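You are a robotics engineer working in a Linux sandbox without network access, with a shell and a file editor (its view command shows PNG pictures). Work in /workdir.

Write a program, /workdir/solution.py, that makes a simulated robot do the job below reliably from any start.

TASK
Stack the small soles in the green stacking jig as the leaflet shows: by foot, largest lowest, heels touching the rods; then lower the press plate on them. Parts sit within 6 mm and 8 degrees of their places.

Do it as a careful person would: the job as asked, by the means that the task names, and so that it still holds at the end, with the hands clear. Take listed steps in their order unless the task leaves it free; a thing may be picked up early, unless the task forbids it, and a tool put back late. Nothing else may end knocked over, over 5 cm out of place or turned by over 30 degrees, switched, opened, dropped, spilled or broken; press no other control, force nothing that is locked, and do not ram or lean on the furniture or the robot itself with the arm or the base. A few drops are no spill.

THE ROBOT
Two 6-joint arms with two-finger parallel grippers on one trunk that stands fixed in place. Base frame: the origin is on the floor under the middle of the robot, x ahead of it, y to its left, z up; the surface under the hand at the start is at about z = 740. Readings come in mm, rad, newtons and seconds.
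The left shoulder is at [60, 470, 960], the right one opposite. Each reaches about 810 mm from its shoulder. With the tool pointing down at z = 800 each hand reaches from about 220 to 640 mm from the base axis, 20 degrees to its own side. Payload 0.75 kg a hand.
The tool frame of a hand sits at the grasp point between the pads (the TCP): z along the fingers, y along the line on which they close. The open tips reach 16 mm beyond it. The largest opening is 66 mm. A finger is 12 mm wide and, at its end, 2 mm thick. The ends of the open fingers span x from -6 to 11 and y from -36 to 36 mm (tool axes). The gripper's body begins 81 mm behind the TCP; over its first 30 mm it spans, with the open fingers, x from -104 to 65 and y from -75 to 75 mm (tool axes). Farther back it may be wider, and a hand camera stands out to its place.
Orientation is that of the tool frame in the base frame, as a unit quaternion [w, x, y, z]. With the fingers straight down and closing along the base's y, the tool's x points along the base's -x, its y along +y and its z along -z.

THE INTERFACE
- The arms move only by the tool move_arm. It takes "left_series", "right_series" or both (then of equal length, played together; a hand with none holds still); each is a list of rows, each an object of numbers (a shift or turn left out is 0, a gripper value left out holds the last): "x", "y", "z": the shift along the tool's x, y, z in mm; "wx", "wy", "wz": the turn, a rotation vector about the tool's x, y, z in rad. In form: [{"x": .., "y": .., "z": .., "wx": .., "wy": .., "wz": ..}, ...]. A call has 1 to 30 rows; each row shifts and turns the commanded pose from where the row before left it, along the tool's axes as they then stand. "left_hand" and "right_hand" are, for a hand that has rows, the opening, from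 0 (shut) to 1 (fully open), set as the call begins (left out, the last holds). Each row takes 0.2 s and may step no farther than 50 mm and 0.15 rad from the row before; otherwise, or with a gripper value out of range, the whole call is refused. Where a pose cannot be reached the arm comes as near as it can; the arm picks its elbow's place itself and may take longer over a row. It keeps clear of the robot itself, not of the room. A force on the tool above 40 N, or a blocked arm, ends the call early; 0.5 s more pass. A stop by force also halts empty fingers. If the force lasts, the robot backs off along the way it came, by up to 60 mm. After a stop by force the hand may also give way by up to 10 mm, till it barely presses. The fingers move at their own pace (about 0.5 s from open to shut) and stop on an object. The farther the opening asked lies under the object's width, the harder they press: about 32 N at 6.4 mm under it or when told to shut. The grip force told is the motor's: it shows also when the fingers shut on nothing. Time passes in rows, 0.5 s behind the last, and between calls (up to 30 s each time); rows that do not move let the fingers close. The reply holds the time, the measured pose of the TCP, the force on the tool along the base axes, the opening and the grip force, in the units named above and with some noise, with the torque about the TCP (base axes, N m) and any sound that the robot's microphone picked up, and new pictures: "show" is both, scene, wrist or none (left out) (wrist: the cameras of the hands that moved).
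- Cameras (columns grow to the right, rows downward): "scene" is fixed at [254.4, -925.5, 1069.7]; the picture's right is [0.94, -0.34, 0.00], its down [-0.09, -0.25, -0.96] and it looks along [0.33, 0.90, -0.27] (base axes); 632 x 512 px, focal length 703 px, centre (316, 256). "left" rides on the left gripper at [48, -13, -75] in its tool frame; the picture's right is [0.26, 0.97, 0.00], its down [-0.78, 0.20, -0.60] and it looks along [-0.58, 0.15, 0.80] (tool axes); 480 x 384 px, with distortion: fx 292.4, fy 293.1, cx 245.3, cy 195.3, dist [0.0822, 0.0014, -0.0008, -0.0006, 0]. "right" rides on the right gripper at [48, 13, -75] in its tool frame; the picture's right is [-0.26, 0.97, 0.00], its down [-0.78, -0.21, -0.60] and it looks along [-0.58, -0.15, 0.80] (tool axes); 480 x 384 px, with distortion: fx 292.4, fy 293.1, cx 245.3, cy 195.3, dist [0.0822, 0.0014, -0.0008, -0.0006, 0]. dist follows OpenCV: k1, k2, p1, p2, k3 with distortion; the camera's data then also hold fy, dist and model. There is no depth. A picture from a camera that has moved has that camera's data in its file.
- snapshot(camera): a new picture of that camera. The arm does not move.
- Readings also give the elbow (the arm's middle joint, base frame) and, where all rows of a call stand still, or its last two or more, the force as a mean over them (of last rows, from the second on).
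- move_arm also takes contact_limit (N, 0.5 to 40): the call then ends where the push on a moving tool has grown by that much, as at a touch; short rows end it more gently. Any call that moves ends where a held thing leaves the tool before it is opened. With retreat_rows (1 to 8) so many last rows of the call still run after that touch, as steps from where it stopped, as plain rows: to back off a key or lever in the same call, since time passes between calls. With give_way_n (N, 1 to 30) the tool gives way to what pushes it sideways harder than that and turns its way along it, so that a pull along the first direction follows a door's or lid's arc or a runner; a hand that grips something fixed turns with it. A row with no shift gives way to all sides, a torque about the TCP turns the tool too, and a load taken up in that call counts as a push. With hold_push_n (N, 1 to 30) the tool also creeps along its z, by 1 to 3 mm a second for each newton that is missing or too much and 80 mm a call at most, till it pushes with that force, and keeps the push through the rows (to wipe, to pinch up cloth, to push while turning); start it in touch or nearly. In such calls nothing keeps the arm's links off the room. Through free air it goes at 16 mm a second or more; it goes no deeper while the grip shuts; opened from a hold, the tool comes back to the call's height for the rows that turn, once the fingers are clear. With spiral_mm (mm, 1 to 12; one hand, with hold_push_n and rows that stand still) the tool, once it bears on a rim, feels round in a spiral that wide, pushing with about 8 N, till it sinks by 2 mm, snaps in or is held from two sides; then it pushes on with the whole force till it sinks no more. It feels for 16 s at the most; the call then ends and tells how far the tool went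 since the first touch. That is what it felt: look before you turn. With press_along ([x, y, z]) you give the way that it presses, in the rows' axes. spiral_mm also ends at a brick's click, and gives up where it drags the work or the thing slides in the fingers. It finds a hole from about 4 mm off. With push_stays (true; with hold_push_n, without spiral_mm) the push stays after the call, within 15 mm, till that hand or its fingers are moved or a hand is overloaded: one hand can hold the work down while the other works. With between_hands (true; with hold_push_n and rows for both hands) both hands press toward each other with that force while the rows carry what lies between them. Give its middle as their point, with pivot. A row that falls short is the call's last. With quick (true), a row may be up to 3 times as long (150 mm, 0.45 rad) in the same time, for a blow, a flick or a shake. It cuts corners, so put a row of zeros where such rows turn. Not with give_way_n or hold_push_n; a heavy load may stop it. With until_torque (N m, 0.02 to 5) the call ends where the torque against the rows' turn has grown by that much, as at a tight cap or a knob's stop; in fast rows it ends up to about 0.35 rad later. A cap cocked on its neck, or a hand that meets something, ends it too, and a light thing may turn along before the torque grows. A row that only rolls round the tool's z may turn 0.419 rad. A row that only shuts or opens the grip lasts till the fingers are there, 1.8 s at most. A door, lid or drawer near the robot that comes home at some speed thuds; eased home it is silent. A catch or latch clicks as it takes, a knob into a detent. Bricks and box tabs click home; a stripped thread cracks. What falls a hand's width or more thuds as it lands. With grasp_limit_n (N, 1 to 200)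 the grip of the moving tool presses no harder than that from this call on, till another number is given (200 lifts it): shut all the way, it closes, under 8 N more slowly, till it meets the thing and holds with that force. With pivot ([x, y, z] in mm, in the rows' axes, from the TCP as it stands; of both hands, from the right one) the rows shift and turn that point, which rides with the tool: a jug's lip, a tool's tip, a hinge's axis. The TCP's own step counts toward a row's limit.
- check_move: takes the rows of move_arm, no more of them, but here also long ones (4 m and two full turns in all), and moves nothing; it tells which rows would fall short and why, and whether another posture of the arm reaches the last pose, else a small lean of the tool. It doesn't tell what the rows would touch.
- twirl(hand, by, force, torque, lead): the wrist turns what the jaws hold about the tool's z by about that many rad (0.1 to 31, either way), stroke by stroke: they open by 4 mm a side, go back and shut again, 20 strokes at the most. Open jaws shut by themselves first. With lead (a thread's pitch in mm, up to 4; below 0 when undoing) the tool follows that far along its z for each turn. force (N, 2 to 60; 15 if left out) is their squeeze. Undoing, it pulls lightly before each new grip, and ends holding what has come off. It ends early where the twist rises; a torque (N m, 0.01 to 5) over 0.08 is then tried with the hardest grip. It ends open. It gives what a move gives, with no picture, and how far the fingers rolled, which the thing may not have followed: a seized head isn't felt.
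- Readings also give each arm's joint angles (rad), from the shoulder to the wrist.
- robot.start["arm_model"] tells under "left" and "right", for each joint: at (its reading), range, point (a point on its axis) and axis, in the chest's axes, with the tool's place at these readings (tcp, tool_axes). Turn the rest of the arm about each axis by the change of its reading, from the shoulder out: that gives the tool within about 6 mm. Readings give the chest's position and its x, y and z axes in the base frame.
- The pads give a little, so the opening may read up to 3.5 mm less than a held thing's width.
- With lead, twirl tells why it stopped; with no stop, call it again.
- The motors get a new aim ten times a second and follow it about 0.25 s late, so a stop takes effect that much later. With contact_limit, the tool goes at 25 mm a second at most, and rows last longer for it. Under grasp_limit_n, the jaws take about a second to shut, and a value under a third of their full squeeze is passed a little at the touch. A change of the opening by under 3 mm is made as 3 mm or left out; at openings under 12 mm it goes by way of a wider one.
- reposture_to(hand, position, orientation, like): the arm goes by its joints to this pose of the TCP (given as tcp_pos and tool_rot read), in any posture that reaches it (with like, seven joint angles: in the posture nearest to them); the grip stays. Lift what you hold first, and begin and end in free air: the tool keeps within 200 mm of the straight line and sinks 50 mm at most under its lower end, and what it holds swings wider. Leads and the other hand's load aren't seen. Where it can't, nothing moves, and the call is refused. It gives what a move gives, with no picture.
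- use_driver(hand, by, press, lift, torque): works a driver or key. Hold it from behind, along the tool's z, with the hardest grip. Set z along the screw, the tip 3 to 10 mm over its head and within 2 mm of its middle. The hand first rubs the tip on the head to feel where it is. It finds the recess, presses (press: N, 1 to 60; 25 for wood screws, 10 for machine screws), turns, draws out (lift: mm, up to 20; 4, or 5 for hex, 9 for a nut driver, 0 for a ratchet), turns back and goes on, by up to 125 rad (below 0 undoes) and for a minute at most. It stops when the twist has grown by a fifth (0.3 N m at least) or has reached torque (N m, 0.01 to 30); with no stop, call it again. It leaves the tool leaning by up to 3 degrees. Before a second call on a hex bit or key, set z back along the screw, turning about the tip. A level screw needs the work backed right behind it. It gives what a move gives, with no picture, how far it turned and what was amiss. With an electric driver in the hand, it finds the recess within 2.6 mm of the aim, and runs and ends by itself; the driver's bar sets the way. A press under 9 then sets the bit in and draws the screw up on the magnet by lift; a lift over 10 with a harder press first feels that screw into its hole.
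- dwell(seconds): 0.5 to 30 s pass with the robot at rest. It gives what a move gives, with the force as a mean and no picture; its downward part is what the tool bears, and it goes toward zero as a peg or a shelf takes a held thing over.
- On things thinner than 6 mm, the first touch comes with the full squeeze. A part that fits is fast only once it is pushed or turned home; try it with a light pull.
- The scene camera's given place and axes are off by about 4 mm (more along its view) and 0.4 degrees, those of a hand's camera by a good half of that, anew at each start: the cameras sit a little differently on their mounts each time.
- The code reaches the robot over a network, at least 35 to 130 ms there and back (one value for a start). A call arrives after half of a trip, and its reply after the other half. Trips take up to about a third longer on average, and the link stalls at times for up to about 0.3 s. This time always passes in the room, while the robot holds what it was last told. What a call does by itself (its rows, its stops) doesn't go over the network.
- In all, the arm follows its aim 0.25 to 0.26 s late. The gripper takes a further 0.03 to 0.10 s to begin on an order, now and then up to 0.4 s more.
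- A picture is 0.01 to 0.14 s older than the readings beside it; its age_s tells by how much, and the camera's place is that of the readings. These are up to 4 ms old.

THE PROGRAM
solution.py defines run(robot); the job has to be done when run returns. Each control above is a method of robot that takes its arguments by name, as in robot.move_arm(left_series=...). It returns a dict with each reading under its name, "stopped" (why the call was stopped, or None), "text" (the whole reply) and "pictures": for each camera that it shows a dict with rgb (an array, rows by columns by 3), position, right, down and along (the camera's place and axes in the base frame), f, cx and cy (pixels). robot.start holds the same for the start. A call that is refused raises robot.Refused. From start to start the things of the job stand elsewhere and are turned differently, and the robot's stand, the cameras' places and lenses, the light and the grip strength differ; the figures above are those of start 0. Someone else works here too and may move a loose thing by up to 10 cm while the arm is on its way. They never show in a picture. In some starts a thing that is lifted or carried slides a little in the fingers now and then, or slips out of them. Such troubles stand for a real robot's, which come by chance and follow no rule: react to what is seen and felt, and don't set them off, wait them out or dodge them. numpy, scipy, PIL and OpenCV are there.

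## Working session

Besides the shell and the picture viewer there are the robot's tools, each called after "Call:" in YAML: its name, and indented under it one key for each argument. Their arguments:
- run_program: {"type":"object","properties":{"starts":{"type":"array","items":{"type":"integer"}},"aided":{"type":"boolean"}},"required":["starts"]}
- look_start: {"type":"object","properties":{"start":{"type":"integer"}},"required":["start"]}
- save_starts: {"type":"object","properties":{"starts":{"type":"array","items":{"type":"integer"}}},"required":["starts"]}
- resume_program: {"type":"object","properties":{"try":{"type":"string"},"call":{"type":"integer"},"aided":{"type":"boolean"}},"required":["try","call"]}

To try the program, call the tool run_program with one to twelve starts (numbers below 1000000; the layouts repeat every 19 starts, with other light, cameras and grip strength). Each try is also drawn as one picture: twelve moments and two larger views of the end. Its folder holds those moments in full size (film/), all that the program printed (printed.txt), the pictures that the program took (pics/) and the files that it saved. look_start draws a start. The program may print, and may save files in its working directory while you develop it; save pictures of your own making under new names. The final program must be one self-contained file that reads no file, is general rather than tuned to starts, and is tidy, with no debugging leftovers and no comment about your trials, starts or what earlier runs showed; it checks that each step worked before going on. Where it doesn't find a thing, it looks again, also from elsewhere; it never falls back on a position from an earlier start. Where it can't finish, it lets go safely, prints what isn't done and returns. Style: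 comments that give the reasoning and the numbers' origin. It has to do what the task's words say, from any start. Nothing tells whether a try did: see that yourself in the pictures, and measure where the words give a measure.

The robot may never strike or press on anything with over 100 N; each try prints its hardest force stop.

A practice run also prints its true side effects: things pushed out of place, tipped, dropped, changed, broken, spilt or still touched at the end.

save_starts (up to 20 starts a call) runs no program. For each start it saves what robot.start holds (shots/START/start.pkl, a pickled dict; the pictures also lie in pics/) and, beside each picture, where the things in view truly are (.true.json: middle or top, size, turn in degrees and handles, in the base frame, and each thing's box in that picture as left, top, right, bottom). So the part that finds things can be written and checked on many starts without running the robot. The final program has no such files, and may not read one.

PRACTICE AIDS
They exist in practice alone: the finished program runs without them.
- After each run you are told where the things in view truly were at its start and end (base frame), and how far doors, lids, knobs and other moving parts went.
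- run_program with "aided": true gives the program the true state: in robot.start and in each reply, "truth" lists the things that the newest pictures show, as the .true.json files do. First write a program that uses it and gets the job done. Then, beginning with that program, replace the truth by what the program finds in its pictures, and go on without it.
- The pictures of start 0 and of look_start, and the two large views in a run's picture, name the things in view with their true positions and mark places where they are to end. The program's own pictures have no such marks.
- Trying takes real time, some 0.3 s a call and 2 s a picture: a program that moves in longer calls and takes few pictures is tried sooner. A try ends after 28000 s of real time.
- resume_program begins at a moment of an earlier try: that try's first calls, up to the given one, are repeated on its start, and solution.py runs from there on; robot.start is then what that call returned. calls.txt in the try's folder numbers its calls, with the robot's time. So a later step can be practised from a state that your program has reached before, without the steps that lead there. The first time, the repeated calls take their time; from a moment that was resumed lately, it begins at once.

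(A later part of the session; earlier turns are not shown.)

Call:
run_program:
  starts: [110,111,112,113,114,115,116,117,118,119,120,121]
  aided: true

```text
start 110: the program ran to its end; ended at 768 s after 517 calls; force stops 0; side effects: none; picture: runs/049_start110/film.png
truly, at the start (base frame, mm): red-dot right sole middle [473.0, 395.0, 758.0], turned -91.0 degrees; yellow-dot left sole middle [480.0, 304.0, 758.0], turned -98.0 degrees; green-dot right sole middle [456.0, 218.0, 758.0], turned -96.0 degrees; blue-dot left sole middle [359.0, 322.0, 758.0], turned -8.0 degrees; green-dot left sole middle [438.0, -190.0, 758.0], turned -79.0 degrees; yellow-dot right sole middle [470.0, -273.0, 758.0], turned -76.0 degrees; red-dot left sole middle [473.0, -364.0, 758.0], turned -84.0 degrees; blue-dot right sole middle [288.0, 276.0, 758.0], turned 175.0 degrees; press plate middle [302.0, -301.0, 773.0], turned -81.0 degrees; press plate board middle [401.0, -285.0, 748.0], turned -81.0 degrees; stacking jig middle [440.0, 20.0, 796.0], turned -90.0 degrees; sole board middle [410.0, 309.0, 744.0], turned -94.0 degrees
truly, at the end (base frame, mm): red-dot right sole middle [431.0, -34.0, 782.0], turned -90.0 degrees; yellow-dot left sole middle [415.0, 72.0, 820.0], turned -92.0 degrees; green-dot right sole middle [440.0, -32.0, 763.0], turned -89.0 degrees; blue-dot left sole middle [423.0, 74.0, 801.0], turned -90.0 degrees; green-dot left sole middle [438.0, 74.0, 763.0], turned -90.0 degrees; yellow-dot right sole middle [415.0, -32.0, 820.0], turned -88.0 degrees; red-dot left sole middle [432.0, 74.0, 782.0], turned -90.0 degrees; blue-dot right sole middle [424.0, -32.0, 801.0], turned -89.0 degrees; press plate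 middle [386.0, 20.0, 847.0], turned -90.0 degrees; sole board middle [410.0, 309.0, 744.0], turned -94.0 degrees; press plate board middle [401.0, -285.0, 748.0], turned -81.0 degrees
the green-dot right sole cannot be put there as it is held
The soles are stacked and the press plate lies on them.
calls 517 sim 768 real 443

start 111: the program ran to its end; ended at 1115 s after 770 calls; force stops 0; side effects: none; picture: runs/049_start111/film.png
truly, at the start (base frame, mm): red-dot right sole middle [565.0, 345.0, 758.0], turned -90.0 degrees; yellow-dot left sole middle [572.0, 254.0, 758.0], turned -97.0 degrees; green-dot right sole middle [549.0, 168.0, 758.0], turned -95.0 degrees; blue-dot left sole middle [451.0, 272.0, 758.0], turned -7.0 degrees; green-dot left sole middle [557.0, -225.0, 758.0], turned -90.0 degrees; yellow-dot right sole middle [580.0, -307.0, 758.0], turned -94.0 degrees; red-dot left sole middle [555.0, -403.0, 758.0], turned -95.0 degrees; blue-dot right sole middle [380.0, 225.0, 758.0], turned 176.0 degrees; press plate middle [344.0, -339.0, 766.0], turned 86.0 degrees; press plate board middle [501.0, -311.0, 748.0], turned -92.0 degrees; stacking jig middle [540.0, -30.0, 796.0], turned -90.0 degrees; sole board middle [502.0, 258.0, 744.0], turned -93.0 degrees
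truly, at the end (base frame, mm): red-dot right sole middle [532.0, -84.0, 782.0], turned -90.0 degrees; yellow-dot left sole middle [515.0, 24.0, 820.0], turned -90.0 degrees; green-dot right sole middle [538.0, -86.0, 763.0], turned -91.0 degrees; blue-dot left sole middle [524.0, 23.0, 801.0], turned -91.0 degrees; green-dot left sole middle [541.0, 20.0, 763.0], turned -93.0 degrees; yellow-dot right sole middle [515.0, -84.0, 820.0], turned -90.0 degrees; red-dot left sole middle [532.0, 22.0, 782.0], turned -90.0 degrees; blue-dot right sole middle [524.0, -84.0, 801.0], turned -90.0 degrees; press plate middle [486.0, -29.0, 847.0], turned -90.0 degrees; press plate board middle [501.0, -311.0, 748.0], turned -92.0 degrees; sole board middle [502.0, 258.0, 744.0], turned -93.0 degrees
The soles are stacked and the press plate lies on them.
calls 770 sim 1115 real 649

start 112: the program ran to its end; ended at 830 s after 526 calls; force stops 0; side effects: none; picture: runs/049_start112/film.png
truly, at the start (base frame, mm): red-dot right sole middle [526.0, 436.0, 758.0], turned -14.0 degrees; yellow-dot left sole middle [534.0, 294.0, 758.0], turned -100.0 degrees; green-dot right sole middle [507.0, 209.0, 758.0], turned -98.0 degrees; blue-dot left sole middle [414.0, 317.0, 758.0], turned -10.0 degrees; green-dot left sole middle [515.0, -179.0, 758.0], turned -86.0 degrees; yellow-dot right sole middle [535.0, -266.0, 758.0], turned -83.0 degrees; red-dot left sole middle [540.0, -374.0, 758.0], turned 63.0 degrees; blue-dot right sole middle [307.0, 292.0, 757.0], turned -3.0 degrees; press plate middle [365.0, -271.0, 773.0], turned -88.0 degrees; press plate board middle [465.0, -268.0, 748.0], turned -88.0 degrees; stacking jig middle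 [490.0, 20.0, 796.0], turned -90.0 degrees; sole board middle [464.0, 302.0, 744.0], turned -96.0 degrees
truly, at the end (base frame, mm): red-dot right sole middle [481.0, -33.0, 782.0], turned -89.0 degrees; yellow-dot left sole middle [464.0, 73.0, 820.0], turned -91.0 degrees; green-dot right sole middle [489.0, -33.0, 763.0], turned -89.0 degrees; blue-dot left sole middle [475.0, 73.0, 801.0], turned -90.0 degrees; green-dot left sole middle [489.0, 73.0, 763.0], turned -90.0 degrees; yellow-dot right sole middle [466.0, -32.0, 820.0], turned -88.0 degrees; red-dot left sole middle [483.0, 71.0, 782.0], turned -91.0 degrees; blue-dot right sole middle [475.0, -34.0, 801.0], turned -90.0 degrees; press plate middle [436.0, 21.0, 847.0], turned -90.0 degrees; sole board middle [464.0, 302.0, 744.0], turned -96.0 degrees; press plate board middle [465.0, -268.0, 748.0], turned -88.0 degrees
the blue-dot left sole is no longer where it was
The soles are stacked and the press plate lies on them.
calls 526 sim 830 real 446

start 113: the program ran to its end; ended at 916 s after 556 calls; force stops 0; side effects: none; picture: runs/049_start113/film.png
truly, at the start (base frame, mm): red-dot right sole middle [517.0, 391.0, 758.0], turned -90.0 degrees; yellow-dot left sole middle [524.0, 300.0, 758.0], turned -97.0 degrees; green-dot right sole middle [501.0, 214.0, 758.0], turned -95.0 degrees; blue-dot left sole middle [403.0, 317.0, 758.0], turned -7.0 degrees; green-dot left sole middle [502.0, -182.0, 758.0], turned -88.0 degrees; yellow-dot right sole middle [520.0, -270.0, 758.0], turned -85.0 degrees; red-dot left sole middle [523.0, -394.0, 758.0], turned 100.0 degrees; blue-dot right sole middle [332.0, 271.0, 758.0], turned 176.0 degrees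; press plate middle [333.0, -364.0, 769.0], turned 63.0 degrees; press plate board middle [450.0, -270.0, 748.0], turned -90.0 degrees; stacking jig middle [490.0, 20.0, 796.0], turned -90.0 degrees; sole board middle [454.0, 304.0, 744.0], turned -93.0 degrees
truly, at the end (base frame, mm): red-dot right sole middle [481.0, -33.0, 782.0], turned -90.0 degrees; yellow-dot left sole middle [464.0, 74.0, 820.0], turned -89.0 degrees; green-dot right sole middle [489.0, -34.0, 763.0], turned -90.0 degrees; blue-dot left sole middle [474.0, 73.0, 801.0], turned -90.0 degrees; green-dot left sole middle [488.0, 74.0, 763.0], turned -90.0 degrees; yellow-dot right sole middle [466.0, -33.0, 820.0], turned -90.0 degrees; red-dot left sole middle [481.0, 73.0, 782.0], turned -90.0 degrees; blue-dot right sole middle [474.0, -34.0, 801.0], turned -90.0 degrees; press plate middle [436.0, 21.0, 847.0], turned -90.0 degrees; sole board middle [454.0, 304.0, 744.0], turned -93.0 degrees; press plate board middle [450.0, -270.0, 748.0], turned -90.0 degrees
The soles are stacked and the press plate lies on them.
calls 556 sim 916 real 495

start 114: the program ran to its end; ended at 925 s after 571 calls; force stops 0; side effects: none; picture: runs/049_start114/film.png
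truly, at the start (base frame, mm): red-dot right sole middle [570.0, 400.0, 758.0], turned 36.0 degrees; yellow-dot left sole middle [578.0, 261.0, 758.0], turned -91.0 degrees; green-dot right sole middle [564.0, 173.0, 758.0], turned -89.0 degrees; blue-dot left sole middle [456.0, 266.0, 758.0], turned -1.0 degrees; green-dot left sole middle [564.0, -233.0, 758.0], turned -90.0 degrees; yellow-dot right sole middle [579.0, -321.0, 758.0], turned -87.0 degrees; red-dot left sole middle [573.0, -429.0, 758.0], turned 89.0 degrees; blue-dot right sole middle [390.0, 212.0, 758.0], turned -178.0 degrees; press plate middle [409.0, -315.0, 773.0], turned -92.0 degrees; press plate board middle [509.0, -319.0, 748.0], turned -92.0 degrees; stacking jig middle [540.0, -30.0, 796.0], turned -90.0 degrees; sole board middle [508.0, 258.0, 744.0], turned -87.0 degrees
truly, at the end (base frame, mm): red-dot right sole middle [531.0, -84.0, 782.0], turned -90.0 degrees; yellow-dot left sole middle [516.0, 23.0, 820.0], turned -90.0 degrees; green-dot right sole middle [538.0, -83.0, 763.0], turned -89.0 degrees; blue-dot left sole middle [524.0, 22.0, 801.0], turned -91.0 degrees; green-dot left sole middle [538.0, 22.0, 763.0], turned -91.0 degrees; yellow-dot right sole middle [515.0, -83.0, 820.0], turned -89.0 degrees; red-dot left sole middle [531.0, 23.0, 782.0], turned -91.0 degrees; blue-dot right sole middle [523.0, -82.0, 801.0], turned -89.0 degrees; press plate middle [486.0, -29.0, 847.0], turned -90.0 degrees; press plate board middle [509.0, -319.0, 748.0], turned -92.0 degrees; sole board middle [508.0, 258.0, 744.0], turned -87.0 degrees
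The soles are stacked and the press plate lies on them.
calls 571 sim 925 real 509

start 115: the program ran to its end; ended at 912 s after 550 calls; force stops 0; side effects: none; picture: runs/049_start115/film.png
truly, at the start (base frame, mm): red-dot right sole middle [517.0, 395.0, 758.0], turned -87.0 degrees; yellow-dot left sole middle [530.0, 305.0, 758.0], turned -94.0 degrees; green-dot right sole middle [512.0, 217.0, 758.0], turned -92.0 degrees; blue-dot left sole middle [408.0, 315.0, 758.0], turned -4.0 degrees; green-dot left sole middle [425.0, -194.0, 758.0], turned 82.0 degrees; yellow-dot right sole middle [523.0, -280.0, 758.0], turned -76.0 degrees; red-dot left sole middle [525.0, -371.0, 758.0], turned -84.0 degrees; blue-dot right sole middle [340.0, 264.0, 758.0], turned 179.0 degrees; press plate middle [320.0, -385.0, 767.0], turned 97.0 degrees; press plate board middle [454.0, -291.0, 748.0], turned -81.0 degrees; stacking jig middle [490.0, 20.0, 796.0], turned -90.0 degrees; sole board middle [460.0, 305.0, 744.0], turned -90.0 degrees
truly, at the end (base frame, mm): red-dot right sole middle [481.0, -33.0, 782.0], turned -89.0 degrees; yellow-dot left sole middle [465.0, 74.0, 820.0], turned -90.0 degrees; green-dot right sole middle [490.0, -32.0, 763.0], turned -90.0 degrees; blue-dot left sole middle [473.0, 72.0, 801.0], turned -91.0 degrees; green-dot left sole middle [489.0, 73.0, 763.0], turned -91.0 degrees; yellow-dot right sole middle [467.0, -34.0, 820.0], turned -91.0 degrees; red-dot left sole middle [483.0, 74.0, 782.0], turned -90.0 degrees; blue-dot right sole middle [473.0, -33.0, 801.0], turned -89.0 degrees; press plate middle [436.0, 20.0, 847.0], turned -90.0 degrees; sole board middle [460.0, 305.0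, 744.0], turned -90.0 degrees; press plate board middle [454.0, -291.0, 748.0], turned -81.0 degrees
the green-dot right sole is no longer where it was
The soles are stacked and the press plate lies on them.
calls 550 sim 912 real 476

start 116: the program ran to its end; ended at 900 s after 551 calls; force stops 0; side effects: none; picture: runs/049_start116/film.png
truly, at the start (base frame, mm): red-dot right sole middle [512.0, 355.0, 758.0], turned -86.0 degrees; yellow-dot left sole middle [571.0, 278.0, 758.0], turned -88.0 degrees; green-dot right sole middle [510.0, 177.0, 758.0], turned -91.0 degrees; blue-dot left sole middle [404.0, 273.0, 758.0], turned -3.0 degrees; green-dot left sole middle [549.0, -203.0, 758.0], turned -91.0 degrees; yellow-dot right sole middle [520.0, -320.0, 758.0], turned -85.0 degrees; red-dot left sole middle [508.0, -410.0, 758.0], turned -93.0 degrees; blue-dot right sole middle [309.0, 215.0, 758.0], turned -166.0 degrees; press plate middle [373.0, -265.0, 773.0], turned 72.0 degrees; press plate board middle [450.0, -320.0, 748.0], turned -90.0 degrees; stacking jig middle [490.0, -30.0, 796.0], turned -90.0 degrees; sole board middle [455.0, 264.0, 744.0], turned -89.0 degrees; stacking leaflet middle [758.0, -87.0, 873.0], turned -92.0 degrees
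truly, at the end (base frame, mm): red-dot right sole middle [481.0, -83.0, 782.0], turned -90.0 degrees; yellow-dot left sole middle [466.0, 22.0, 820.0], turned -91.0 degrees; green-dot right sole middle [488.0, -83.0, 763.0], turned -89.0 degrees; blue-dot left sole middle [473.0, 24.0, 801.0], turned -90.0 degrees; green-dot left sole middle [489.0, 24.0, 763.0], turned -90.0 degrees; yellow-dot right sole middle [464.0, -83.0, 820.0], turned -89.0 degrees; red-dot left sole middle [483.0, 24.0, 782.0], turned -91.0 degrees; blue-dot right sole middle [475.0, -81.0, 801.0], turned -89.0 degrees; press plate middle [436.0, -29.0, 847.0], turned -90.0 degrees; press plate board middle [450.0, -320.0, 748.0], turned -90.0 degrees; sole board middle [455.0, 264.0, 744.0], turned -89.0 degrees
The soles are stacked and the press plate lies on them.
calls 551 sim 900 real 504

start 117: the program ran to its end; ended at 1083 s after 678 calls; force stops 0; side effects: none; picture: runs/049_start117/film.png
truly, at the start (base frame, mm): red-dot right sole middle [545.0, 453.0, 758.0], turned -8.0 degrees; yellow-dot left sole middle [570.0, 310.0, 758.0], turned -94.0 degrees; green-dot right sole middle [552.0, 222.0, 758.0], turned -92.0 degrees; blue-dot left sole middle [448.0, 320.0, 758.0], turned -4.0 degrees; green-dot left sole middle [552.0, -184.0, 758.0], turned -89.0 degrees; yellow-dot right sole middle [568.0, -271.0, 758.0], turned -86.0 degrees; red-dot left sole middle [555.0, -362.0, 758.0], turned -94.0 degrees; blue-dot right sole middle [380.0, 270.0, 758.0], turned 179.0 degrees; press plate middle [388.0, -245.0, 773.0], turned -101.0 degrees; press plate board middle [498.0, -270.0, 748.0], turned -91.0 degrees; stacking jig middle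 [540.0, 20.0, 796.0], turned -90.0 degrees
truly, at the end (base frame, mm): red-dot right sole middle [532.0, -34.0, 782.0], turned -89.0 degrees; yellow-dot left sole middle [514.0, 73.0, 820.0], turned -91.0 degrees; green-dot right sole middle [538.0, -32.0, 763.0], turned -89.0 degrees; blue-dot left sole middle [524.0, 71.0, 801.0], turned -92.0 degrees; green-dot left sole middle [541.0, 72.0, 763.0], turned -91.0 degrees; yellow-dot right sole middle [515.0, -33.0, 820.0], turned -89.0 degrees; red-dot left sole middle [532.0, 71.0, 782.0], turned -92.0 degrees; blue-dot right sole middle [524.0, -34.0, 801.0], turned -91.0 degrees; press plate middle [486.0, 21.0, 847.0], turned -90.0 degrees; sole board middle [500.0, 310.0, 744.0], turned -90.0 degrees; press plate board middle [498.0, -270.0, 748.0], turned -91.0 degrees
The soles are stacked and the press plate lies on them.
calls 678 sim 1083 real 574

start 118: the program ran to its end; ended at 814 s after 510 calls; force stops 0; side effects: none; picture: runs/049_start118/film.png
truly, at the start (base frame, mm): red-dot right sole middle [531.0, 331.0, 758.0], turned 49.0 degrees; yellow-dot left sole middle [520.0, 210.0, 758.0], turned -94.0 degrees; green-dot right sole middle [502.0, 122.0, 758.0], turned -92.0 degrees; blue-dot left sole middle [398.0, 220.0, 758.0], turned -4.0 degrees; green-dot left sole middle [519.0, -271.0, 758.0], turned -90.0 degrees; yellow-dot right sole middle [533.0, -360.0, 758.0], turned -87.0 degrees; red-dot left sole middle [534.0, -486.0, 758.0], turned 72.0 degrees; blue-dot right sole middle [330.0, 170.0, 758.0], turned 179.0 degrees; press plate middle [303.0, -339.0, 765.0], turned 88.0 degrees; press plate board middle [463.0, -357.0, 748.0],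 turned -92.0 degrees; stacking jig middle [490.0, -80.0, 796.0], turned -90.0 degrees; sole board middle [450.0, 210.0, 744.0], turned -90.0 degrees
truly, at the end (base frame, mm): red-dot right sole middle [482.0, -132.0, 782.0], turned -90.0 degrees; yellow-dot left sole middle [465.0, -27.0, 820.0], turned -91.0 degrees; green-dot right sole middle [489.0, -133.0, 763.0], turned -90.0 degrees; blue-dot left sole middle [474.0, -26.0, 801.0], turned -91.0 degrees; green-dot left sole middle [490.0, -28.0, 763.0], turned -90.0 degrees; yellow-dot right sole middle [465.0, -133.0, 820.0], turned -89.0 degrees; red-dot left sole middle [483.0, -27.0, 782.0], turned -92.0 degrees; blue-dot right sole middle [474.0, -134.0, 801.0], turned -90.0 degrees; press plate middle [436.0, -79.0, 847.0], turned -90.0 degrees; press plate board middle [463.0, -357.0, 748.0], turned -92.0 degrees; sole board middle [450.0, 210.0, 744.0], turned -90.0 degrees
The soles are stacked and the press plate lies on them.
calls 510 sim 814 real 451

start 119: the program ran to its end; ended at 1013 s after 632 calls; force stops 0; side effects: none; picture: runs/049_start119/film.png
truly, at the start (base frame, mm): red-dot right sole middle [563.0, 402.0, 758.0], turned -88.0 degrees; yellow-dot left sole middle [573.0, 311.0, 758.0], turned -95.0 degrees; green-dot right sole middle [553.0, 224.0, 758.0], turned -93.0 degrees; blue-dot left sole middle [452.0, 324.0, 758.0], turned -5.0 degrees; green-dot left sole middle [559.0, -178.0, 758.0], turned -94.0 degrees; yellow-dot right sole middle [568.0, -266.0, 758.0], turned -91.0 degrees; red-dot left sole middle [547.0, -355.0, 758.0], turned -99.0 degrees; blue-dot right sole middle [383.0, 275.0, 758.0], turned 178.0 degrees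; press plate middle [388.0, -310.0, 772.0], turned 99.0 degrees; press plate board middle [498.0, -260.0, 748.0], turned -96.0 degrees; stacking jig middle [540.0, 20.0, 796.0], turned -90.0 degrees; sole board middle [503.0, 313.0, 744.0], turned -91.0 degrees
truly, at the end (base frame, mm): red-dot right sole middle [531.0, -32.0, 782.0], turned -89.0 degrees; yellow-dot left sole middle [515.0, 73.0, 820.0], turned -91.0 degrees; green-dot right sole middle [541.0, -31.0, 763.0], turned -88.0 degrees; blue-dot left sole middle [523.0, 73.0, 801.0], turned -90.0 degrees; green-dot left sole middle [538.0, 74.0, 763.0], turned -89.0 degrees; yellow-dot right sole middle [515.0, -33.0, 820.0], turned -90.0 degrees; red-dot left sole middle [533.0, 71.0, 782.0], turned -91.0 degrees; blue-dot right sole middle [523.0, -33.0, 801.0], turned -89.0 degrees; press plate middle [484.0, 21.0, 847.0], turned -90.0 degrees; sole board middle [503.0, 313.0, 744.0], turned -91.0 degrees; press plate board middle [498.0, -260.0, 748.0], turned -96.0 degrees
The soles are stacked and the press plate lies on them.
calls 632 sim 1013 real 572

start 120: the program ran to its end; ended at 1047 s after 658 calls; force stops 0; side effects: none; picture: runs/049_start120/film.png
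truly, at the start (base frame, mm): red-dot right sole middle [558.0, 400.0, 758.0], turned -87.0 degrees; yellow-dot left sole middle [570.0, 310.0, 758.0], turned -94.0 degrees; green-dot right sole middle [552.0, 222.0, 758.0], turned -92.0 degrees; blue-dot left sole middle [448.0, 320.0, 758.0], turned -4.0 degrees; green-dot left sole middle [554.0, -169.0, 758.0], turned -87.0 degrees; yellow-dot right sole middle [573.0, -256.0, 758.0], turned -84.0 degrees; red-dot left sole middle [590.0, -367.0, 758.0], turned 124.0 degrees; blue-dot right sole middle [380.0, 270.0, 758.0], turned 179.0 degrees; press plate middle [403.0, -259.0, 773.0], turned -89.0 degrees; stacking jig middle [540.0, 20.0, 796.0], turned -90.0 degrees; sole board middle [500.0, 310.0, 744.0], turned -90.0 degrees; press plate board middle [503.0, -257.0, 748.0], turned -89.0 degrees
truly, at the end (base frame, mm): red-dot right sole middle [531.0, -33.0, 782.0], turned -90.0 degrees; yellow-dot left sole middle [516.0, 73.0, 820.0], turned -90.0 degrees; green-dot right sole middle [538.0, -34.0, 763.0], turned -90.0 degrees; blue-dot left sole middle [524.0, 72.0, 801.0], turned -92.0 degrees; green-dot left sole middle [541.0, 73.0, 763.0], turned -92.0 degrees; yellow-dot right sole middle [516.0, -33.0, 820.0], turned -90.0 degrees; red-dot left sole middle [532.0, 73.0, 782.0], turned -89.0 degrees; blue-dot right sole middle [523.0, -33.0, 801.0], turned -90.0 degrees; press plate middle [485.0, 20.0, 847.0], turned -90.0 degrees; sole board middle [500.0, 310.0, 744.0], turned -90.0 degrees; press plate board middle [503.0, -257.0, 748.0], turned -89.0 degrees
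the green-dot right sole is no longer where it was
the red-dot left sole cannot be put there as it is held
The soles are stacked and the press plate lies on them.
calls 658 sim 1047 real 562

start 121: the program ran to its end; ended at 977 s after 613 calls; force stops 0; side effects: none; picture: runs/049_start121/film.png
truly, at the start (base frame, mm): red-dot right sole middle [508.0, 401.0, 758.0], turned -87.0 degrees; yellow-dot left sole middle [520.0, 310.0, 758.0], turned -94.0 degrees; green-dot right sole middle [502.0, 223.0, 758.0], turned -92.0 degrees; blue-dot left sole middle [398.0, 320.0, 758.0], turned -4.0 degrees; green-dot left sole middle [506.0, -178.0, 758.0], turned 89.0 degrees; yellow-dot right sole middle [527.0, -296.0, 758.0], turned -81.0 degrees; red-dot left sole middle [522.0, -388.0, 758.0], turned -89.0 degrees; blue-dot right sole middle [330.0, 270.0, 758.0], turned 179.0 degrees; press plate middle [348.0, -329.0, 773.0], turned -76.0 degrees; press plate board middle [457.0, -302.0, 748.0], turned -86.0 degrees; stacking jig middle [490.0, 20.0, 796.0], turned -90.0 degrees; sole board middle [450.0, 310.0, 744.0], turned -90.0 degrees
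truly, at the end (base frame, mm): red-dot right sole middle [481.0, -33.0, 782.0], turned -89.0 degrees; yellow-dot left sole middle [467.0, 73.0, 820.0], turned -90.0 degrees; green-dot right sole middle [490.0, -31.0, 763.0], turned -87.0 degrees; blue-dot left sole middle [473.0, 74.0, 801.0], turned -90.0 degrees; green-dot left sole middle [488.0, 73.0, 763.0], turned -90.0 degrees; yellow-dot right sole middle [468.0, -31.0, 820.0], turned -88.0 degrees; red-dot left sole middle [481.0, 73.0, 782.0], turned -90.0 degrees; blue-dot right sole middle [473.0, -35.0, 801.0], turned -92.0 degrees; press plate middle [435.0, 19.0, 847.0], turned -90.0 degrees; sole board middle [450.0, 310.0, 744.0], turned -90.0 degrees; press plate board middle [457.0, -301.0, 748.0], turned -86.0 degrees
the right arm stopped: stopped in row 30 (right hand): the held thing left the tool; the commanded pose is now the measured one
The soles are stacked and the press plate lies on them.
calls 613 sim 976 real 516
```

```bash
cd /workdir; grep "PLAN\|LETGO\|CHECK\|TROUBLE" runs/049_start111/trace.txt | cut -c1-130 | sed 's/ jig (.*//' | head -60; cat dev/drift.py | head -30
```

```text
 46    88 PLAN green-dot left sole right F x-28 lean0/0 roll0 relay(-192.0 -15.0 -14.0 y-90.0 r0.0 p-0.0)
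 66   118 LETGO green-dot left sole relay (-1.3 0.6 0.6 y-0.1 r0.1 p0.2)
 71   124 PLAN green-dot left sole left F x-28 lean10/0 roll0 goal
105   184 LETGO green-dot left sole goal (1.4 1.4 8.7 y0.2 r-8.1 p-0.5)
109   189 PLAN green-dot left sole left F x-28 lean10/0 roll-12 goal
140   226 LETGO green-dot left sole goal (-0.5 2.1 1.3 y0.1 r-6.7 p0.2)
144   232 PLAN green-dot left sole left F x-28 lean10/0 roll-9 goal
188   278 LETGO green-dot left sole goal (-0.0 -1.4 8.0 y-0.1 r-6.1 p0.9)
194   285 PLAN green-dot left sole left F x-28 lean10/0 roll-12 goal
225   321 LETGO green-dot left sole goal (-0.3 -2.0 6.0 y-0.1 r-3.2 p-0.3)
229   327 PLAN green-dot left sole left F x-28 lean10/0 roll-9 goal
259   362 LETGO green-dot left sole goal (-0.3 -0.9 6.3 y0.0 r-5.7 p-0.1)
265   370 PLAN green-dot left sole left F x-28 lean10/0 roll-12 goal
303   413 LETGO green-dot left sole goal (-2.9 0.1 2.6 y0.1 r-4.9 p0.6)
307   418 CHECK green-dot left sole ok (1.3 -3.3 -0.4 y-2.1 r1.3 p-0.3)
309   421 PLAN green-dot right sole left F x-28 lean0/0 roll0 relay(-192.0 -15.0 -14.0 y-90.0 r0.0 p-0.0)
330   458 LETGO green-dot right sole relay (1.8 0.8 0.1 y0.1 r0.2 p-0.0)
335   464 PLAN green-dot right sole right F x-28 lean5/0 roll0 goal
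382   526 LETGO green-dot right sole goal (-0.2 -1.3 2.2 y-0.2 r0.3 p-0.1)
386   531 CHECK green-dot right sole ok (-0.8 -2.1 -0.8 y-1.3 r-0.0 p0.0)
388   535 PLAN red-dot left sole right F x-26 lean0/0 roll0 relay(-192.0 -30.0 -14.0 y-90.0 r0.0 p-0.0)
408   563 LETGO red-dot left sole relay (-1.3 1.2 4.0 y-0.0 r0.6 p0.3)
413   571 PLAN red-dot left sole left F x35 lean35/0 roll0 goal
453   638 LETGO red-dot left sole goal (-2.1 -0.5 0.1 y-0.3 r-1.1 p-1.8)
457   644 CHECK red-dot left sole ok (-0.3 -1.4 -2.0 y0.3 r0.0 p0.0)
459   647 PLAN red-dot right sole left F x-26 lean0/0 roll0 relay(-192.0 -15.0 -14.0 y-105.0 r0.0 p-0.0)
480   683 LETGO red-dot right sole relay (-0.3 0.4 0.1 y-0.1 r-0.0 p-0.2)
485   690 PLAN red-dot right sole right F x-26 lean5/0 roll0 goal
519   740 LETGO red-dot right sole goal (0.6 0.6 6.4 y-0.2 r0.5 p-0.7)
523   746 CHECK red-dot right sole ok (-0.1 0.4 -1.6 y-0.2 r-0.0 p0.0)
527   759 PLAN blue-dot left sole left F x33 lean35/0 roll0 goal
565   809 LETGO blue-dot left sole goal (-2.9 -0.1 5.7 y-0.1 r-0.8 p3.4)
569   814 CHECK blue-dot left sole ok (-1.0 -1.0 -2.2 y-0.5 r-0.0 p-0.0)
571   817 PLAN blue-dot right sole left F x-23 lean0/0 roll0 relay(-192.0 -15.0 -14.0 y-105.0 r0.0 p-0.0)
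592   852 LETGO blue-dot right sole relay (-1.4 2.1 0.3 y0.5 r0.2 p-0.0)
599   861 PLAN blue-dot right sole right F x-23 lean2/0 roll0 goal
631   908 LETGO blue-dot right sole goal (-0.4 0.3 5.6 y-0.6 r0.1 p-0.7)
637   916 CHECK blue-dot right sole ok (-0.5 0.2 -1.5 y-0.1 r0.0 p0.0)
641   930 PLAN yellow-dot left sole left F x29 lean30/0 roll0 goal
681   982 LETGO yellow-dot left sole goal (-1.6 -0.2 3.3 y-0.0 r-0.9 p-0.1)
685   988 CHECK yellow-dot left sole ok (-1.8 -0.4 -1.7 y0.1 r0.0 p-0.0)
689  1001 PLAN yellow-dot right sole right F x-21 lean2/0 roll0 goal
727  1045 LETGO yellow-dot right sole goal (-3.5 0.0 -1.6 y0.3 r-0.0 p1.9)
733  1053 CHECK yellow-dot right sole ok (-2.0 0.1 -1.0 y0.0 r-0.0 p-0.0)
735  1056 PLAN press plate right F x8 lean15/4 roll0 goal
762  1098 LETGO press plate goal (0.2 0.9 0.3 y0.2 r0.1 p-0.1)
769  1110 CHECK press plate ok (0.8 2.1 -1.2 y0.2 r0.0 p0.0)
# how far each sole truly moved after its last ok check
import pickle,glob,sys,re,numpy as np
out=[]
for r in [r for a in sys.argv[1:] for r in sorted(glob.glob(f'/workdir/runs/{a}*'))]:
    L=pickle.load(open(r+'/log.pkl','rb')); ok={}
    for l in open(r+'/trace.txt'):
        w=l.split()
        if w[2]=='CHECK' and 'ok' in w and 'sole' in w: ok[' '.join(w[3:6])]=int(w[0])
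    for n,c in ok.items():
        T=[v['truth'][n] for v in L['views'] if v['n']>=c-2 and n in v['truth']]
        if T: d=np.subtract(T[-1]['centre'],T[0]['centre']); out.append((np.hypot(*d[:2]),r.split('/')[-1],n,d.tolist(),T[-1]['yaw']-T[0]['yaw']))
out.sort(reverse=True); print(len(out)); [print(o) for o in out[:10]]
```

```bash
cd /workdir && awk '$1>=84 && $1<=113' runs/049_start111/trace.txt | cut -c1-175 | sed 's/green-dot left sole//'; awk '$1>=495 && $1<=519' runs/049_start111/trace.txt | grep mv | cut -c1-150
```

```text
 84   149       mv l descend [-192.   15.    6.] miss [ 0.3 -0.   0.7] [0.  0.  0.1] F [-2.8, 4.9, 1.8] o 66.0 st536
 87   154       mv l pick [-192.   15.   51.] miss [-0.8  0.6 -3.3] [ 0.2  0.3 -0.2] F [0.0, -0.2, -2.8] o 35.0 st538
 88   154    fit regard  v27 n50 s1.00 sc46 (-193.7 -15.3 26.1 y-89.7 r0.1 p0.3) d(0.5 0.1 0.2 y0.9 r-0.2 p-0.2) true(-194 -15 26.5 y-90 t0)
 91   170       mv l travel [-7. 56. 53.] miss [1.5 0.1 2.9] [-0.2 -0.3  0.5] F [-5.4, 6.4, 0.6] o 35.0 st595
 92   170    fit regard  v28 n51 s1.00 sc44 (26.6 51.4 37.2 y0.4 r-10.5 p-4.4) d(0.0 -0.1 0.5 y-0.1 r0.0 p-0.5) true(27 53 37.5 y-1 t12)
 93   172       mv l stack [-34.  56.  47.] miss [-0.1  0.6 -2.5] [-0.   0.2 -0. ] F [7.3, -7.4, -2.4] o 35.0 st591
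 94   173       mv l descend [-34.  56.  41.] miss [-1.7  0.7 -1.6] [ 0.1  0.  -0.1] F [-2.9, 3.7, 0.7] o 35.0 st591
 95   174       mv l descend [-34.  56.  36.] miss [ 1.9 -1.8  5.1] [-0.3 -0.4  0.1] F [-6.2, 6.7, -0.2] o 35.0 st591
 96   175       mv l descend [-34.  56.  31.] miss [-2.4  0.3 -3.3] [ 0.3  0.5 -0.3] F [1.4, -0.9, 0.5] o 35.0 st590
 97   176       mv l descend [-34.  56.  27.] miss [-1.5  0.4 -0.9] [ 0.1  0.2 -0.1] F [-3.1, 2.7, 0.8] o 35.0 st590
 98   176    fit regard  v29 n51 s1.00 sc42 (-4.4 52.5 5.2 y-0.2 r-7.9 p-0.1) d(0.1 -0.1 0.2 y-0.1 r0.0 p-0.2) true(-4 53 5.5 y0 t8)
105   184 LETGO  goal (1.4 1.4 8.7 y0.2 r-8.1 p-0.5)
107   188       mv l let_go [-23.  58.  90.] miss [3.5 1.1 2.9] [-0.2 -0.3 -0.1] F [0.4, -0.3, -3.1] o 66.0 st595
108   189       mv l travel [ 24.  82. 132.] miss [ 1.5  4.9 -1.3] [0.2 0.1 0.4] F [6.2, -5.5, -1.8] o 66.0 st586
109   189    fit search  v30 n139 s0.99 sc121 (2.1 41.9 -0.4 y-7.6 r1.2 p-0.5) d(0.0 0.0 0.0 y-0.0 r-0.0 p-0.0) true(2 41 -0.5 y-8 t0)
109   189    fit track  v30 n139 s0.99 sc121 (2.1 41.9 -0.4 y-7.6 r1.2 p-0.5) d(-0.0 0.0 0.0 y0.0 r0.0 p-0.0) true(2 41 -0.5 y-8 t0)
109   189    fit fit_in jig v30 n147 s0.97 sc139 (-0.1 0.1 0.0 y-0.0 r-0.0 p-0.0) d(-0.1 0.1 0.0 y-0.0 r-0.0 p-0.0) 
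109   189 PLAN  left F x-28 lean10/0 roll-12 goal
110   193       mv l travel [-28.  49.  83.] miss [-4.1 -5.2  3.1] [-0.4 -0.4 -0.3] F [-5.2, 5.5, -0.3] o 66.0 st594
113   196    fit track  v31 n64 s0.97 sc47 (1.9 42.0 -0.6 y-7.7 r1.4 p-0.3) d(-0.2 0.1 -0.2 y-0.2 r0.1 p0.2) true(2 41 -0.5 y-8 t0)
495   710       mv r descend [-184.   12.   25.] miss [-0.6 -1.7 -0.9] [-0.4  0.4  0.1] F [-1.0, -2.2, 1.5] o 64.0 st553
496   711       mv r descend [-184.   12.   18.] miss [ 0.5  0.8 -0.2] [ 0.  -0.3 -0. ] F [0.7, -0.9, 1.2] o 64.0 st553
497   712       mv r descend [-184.   12.   12.] miss [-0.7  0.7  0.6] [ 0.1 -0.   0.1] F [1.2, 1.7, 2.0] o 64.0 st553
498   713       mv r descend [-184.   12.    6.] miss [-0.9 -1.5 -0.3] [-0.3  0.3 -0. ] F [-1.9, -1.5, 1.5] o 64.0 st553
501   717       mv r pick [-184.   12.   51.] miss [ 1.3  0.7 -1.5] [-0.2 -0.1 -0.2] F [1.4, 2.4, -3.0] o 32.2 st555
504   726       mv r travel [-13. -54.  68.] miss [ 0.3 -0.6 -0.4] [ 0.3 -0.5 -0.2] F [-6.7, -6.3, -0.2] o 32.2 st594
506   727       mv r stack [-39. -54.  62.] miss [-1.3 -0.  -3.1] [-0.1  0.3  0.1] F [5.3, 4.5, -2.4] o 32.2 st573
507   728       mv r descend [-39. -54.  56.] miss [-1.4 -0.   0.3] [-0.1  0.4  0.1] F [-3.1, -2.2, 0.3] o 32.2 st572
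508   729       mv r descend [-39. -54.  51.] miss [-1.7 -1.1 -1.5] [-0.5  0.5  0.2] F [-6.0, -4.7, 0.3] o 32.2 st572
509   730       mv r descend [-39. -54.  46.] miss [1.3 1.8 1.7] [ 0.3 -0.3 -0.1] F [0.1, 1.2, 0.3] o 32.2 st572
510   731       mv r descend [-39. -54.  42.] miss [ 0.5  1.1 -0. ] [ 0.4 -0.3  0. ] F [2.4, 1.8, 0.6] o 32.2 st571
```

```bash
cd /workdir && ls && cat build.sh && wc -l src/*.py && diff -r src src_048 && echo same
```

```text
__pycache__
build.sh
dev
old
pics
runs
shots
solution.py
src
src_017
src_019
src_020
src_023
src_028
src_029
src_030
src_038
src_048
start0
v
#!/bin/sh
# build.sh dev [extra.py] -> with the logging harness (extra.py may define EXPERIMENT(robot)); build.sh -> the plain program
cd /workdir
cat src/[a-z]_*.py > solution.py
[ "$1" = dev ] && cat dev/harness.py $2 >> solution.py
python3 -m py_compile solution.py && wc -l solution.py
  224 src/a_core.py
   60 src/b_jig.py
  320 src/c_things.py
  257 src/d_arm.py
  205 src/e_plan.py
  510 src/f_job.py
 1576 total
same
```

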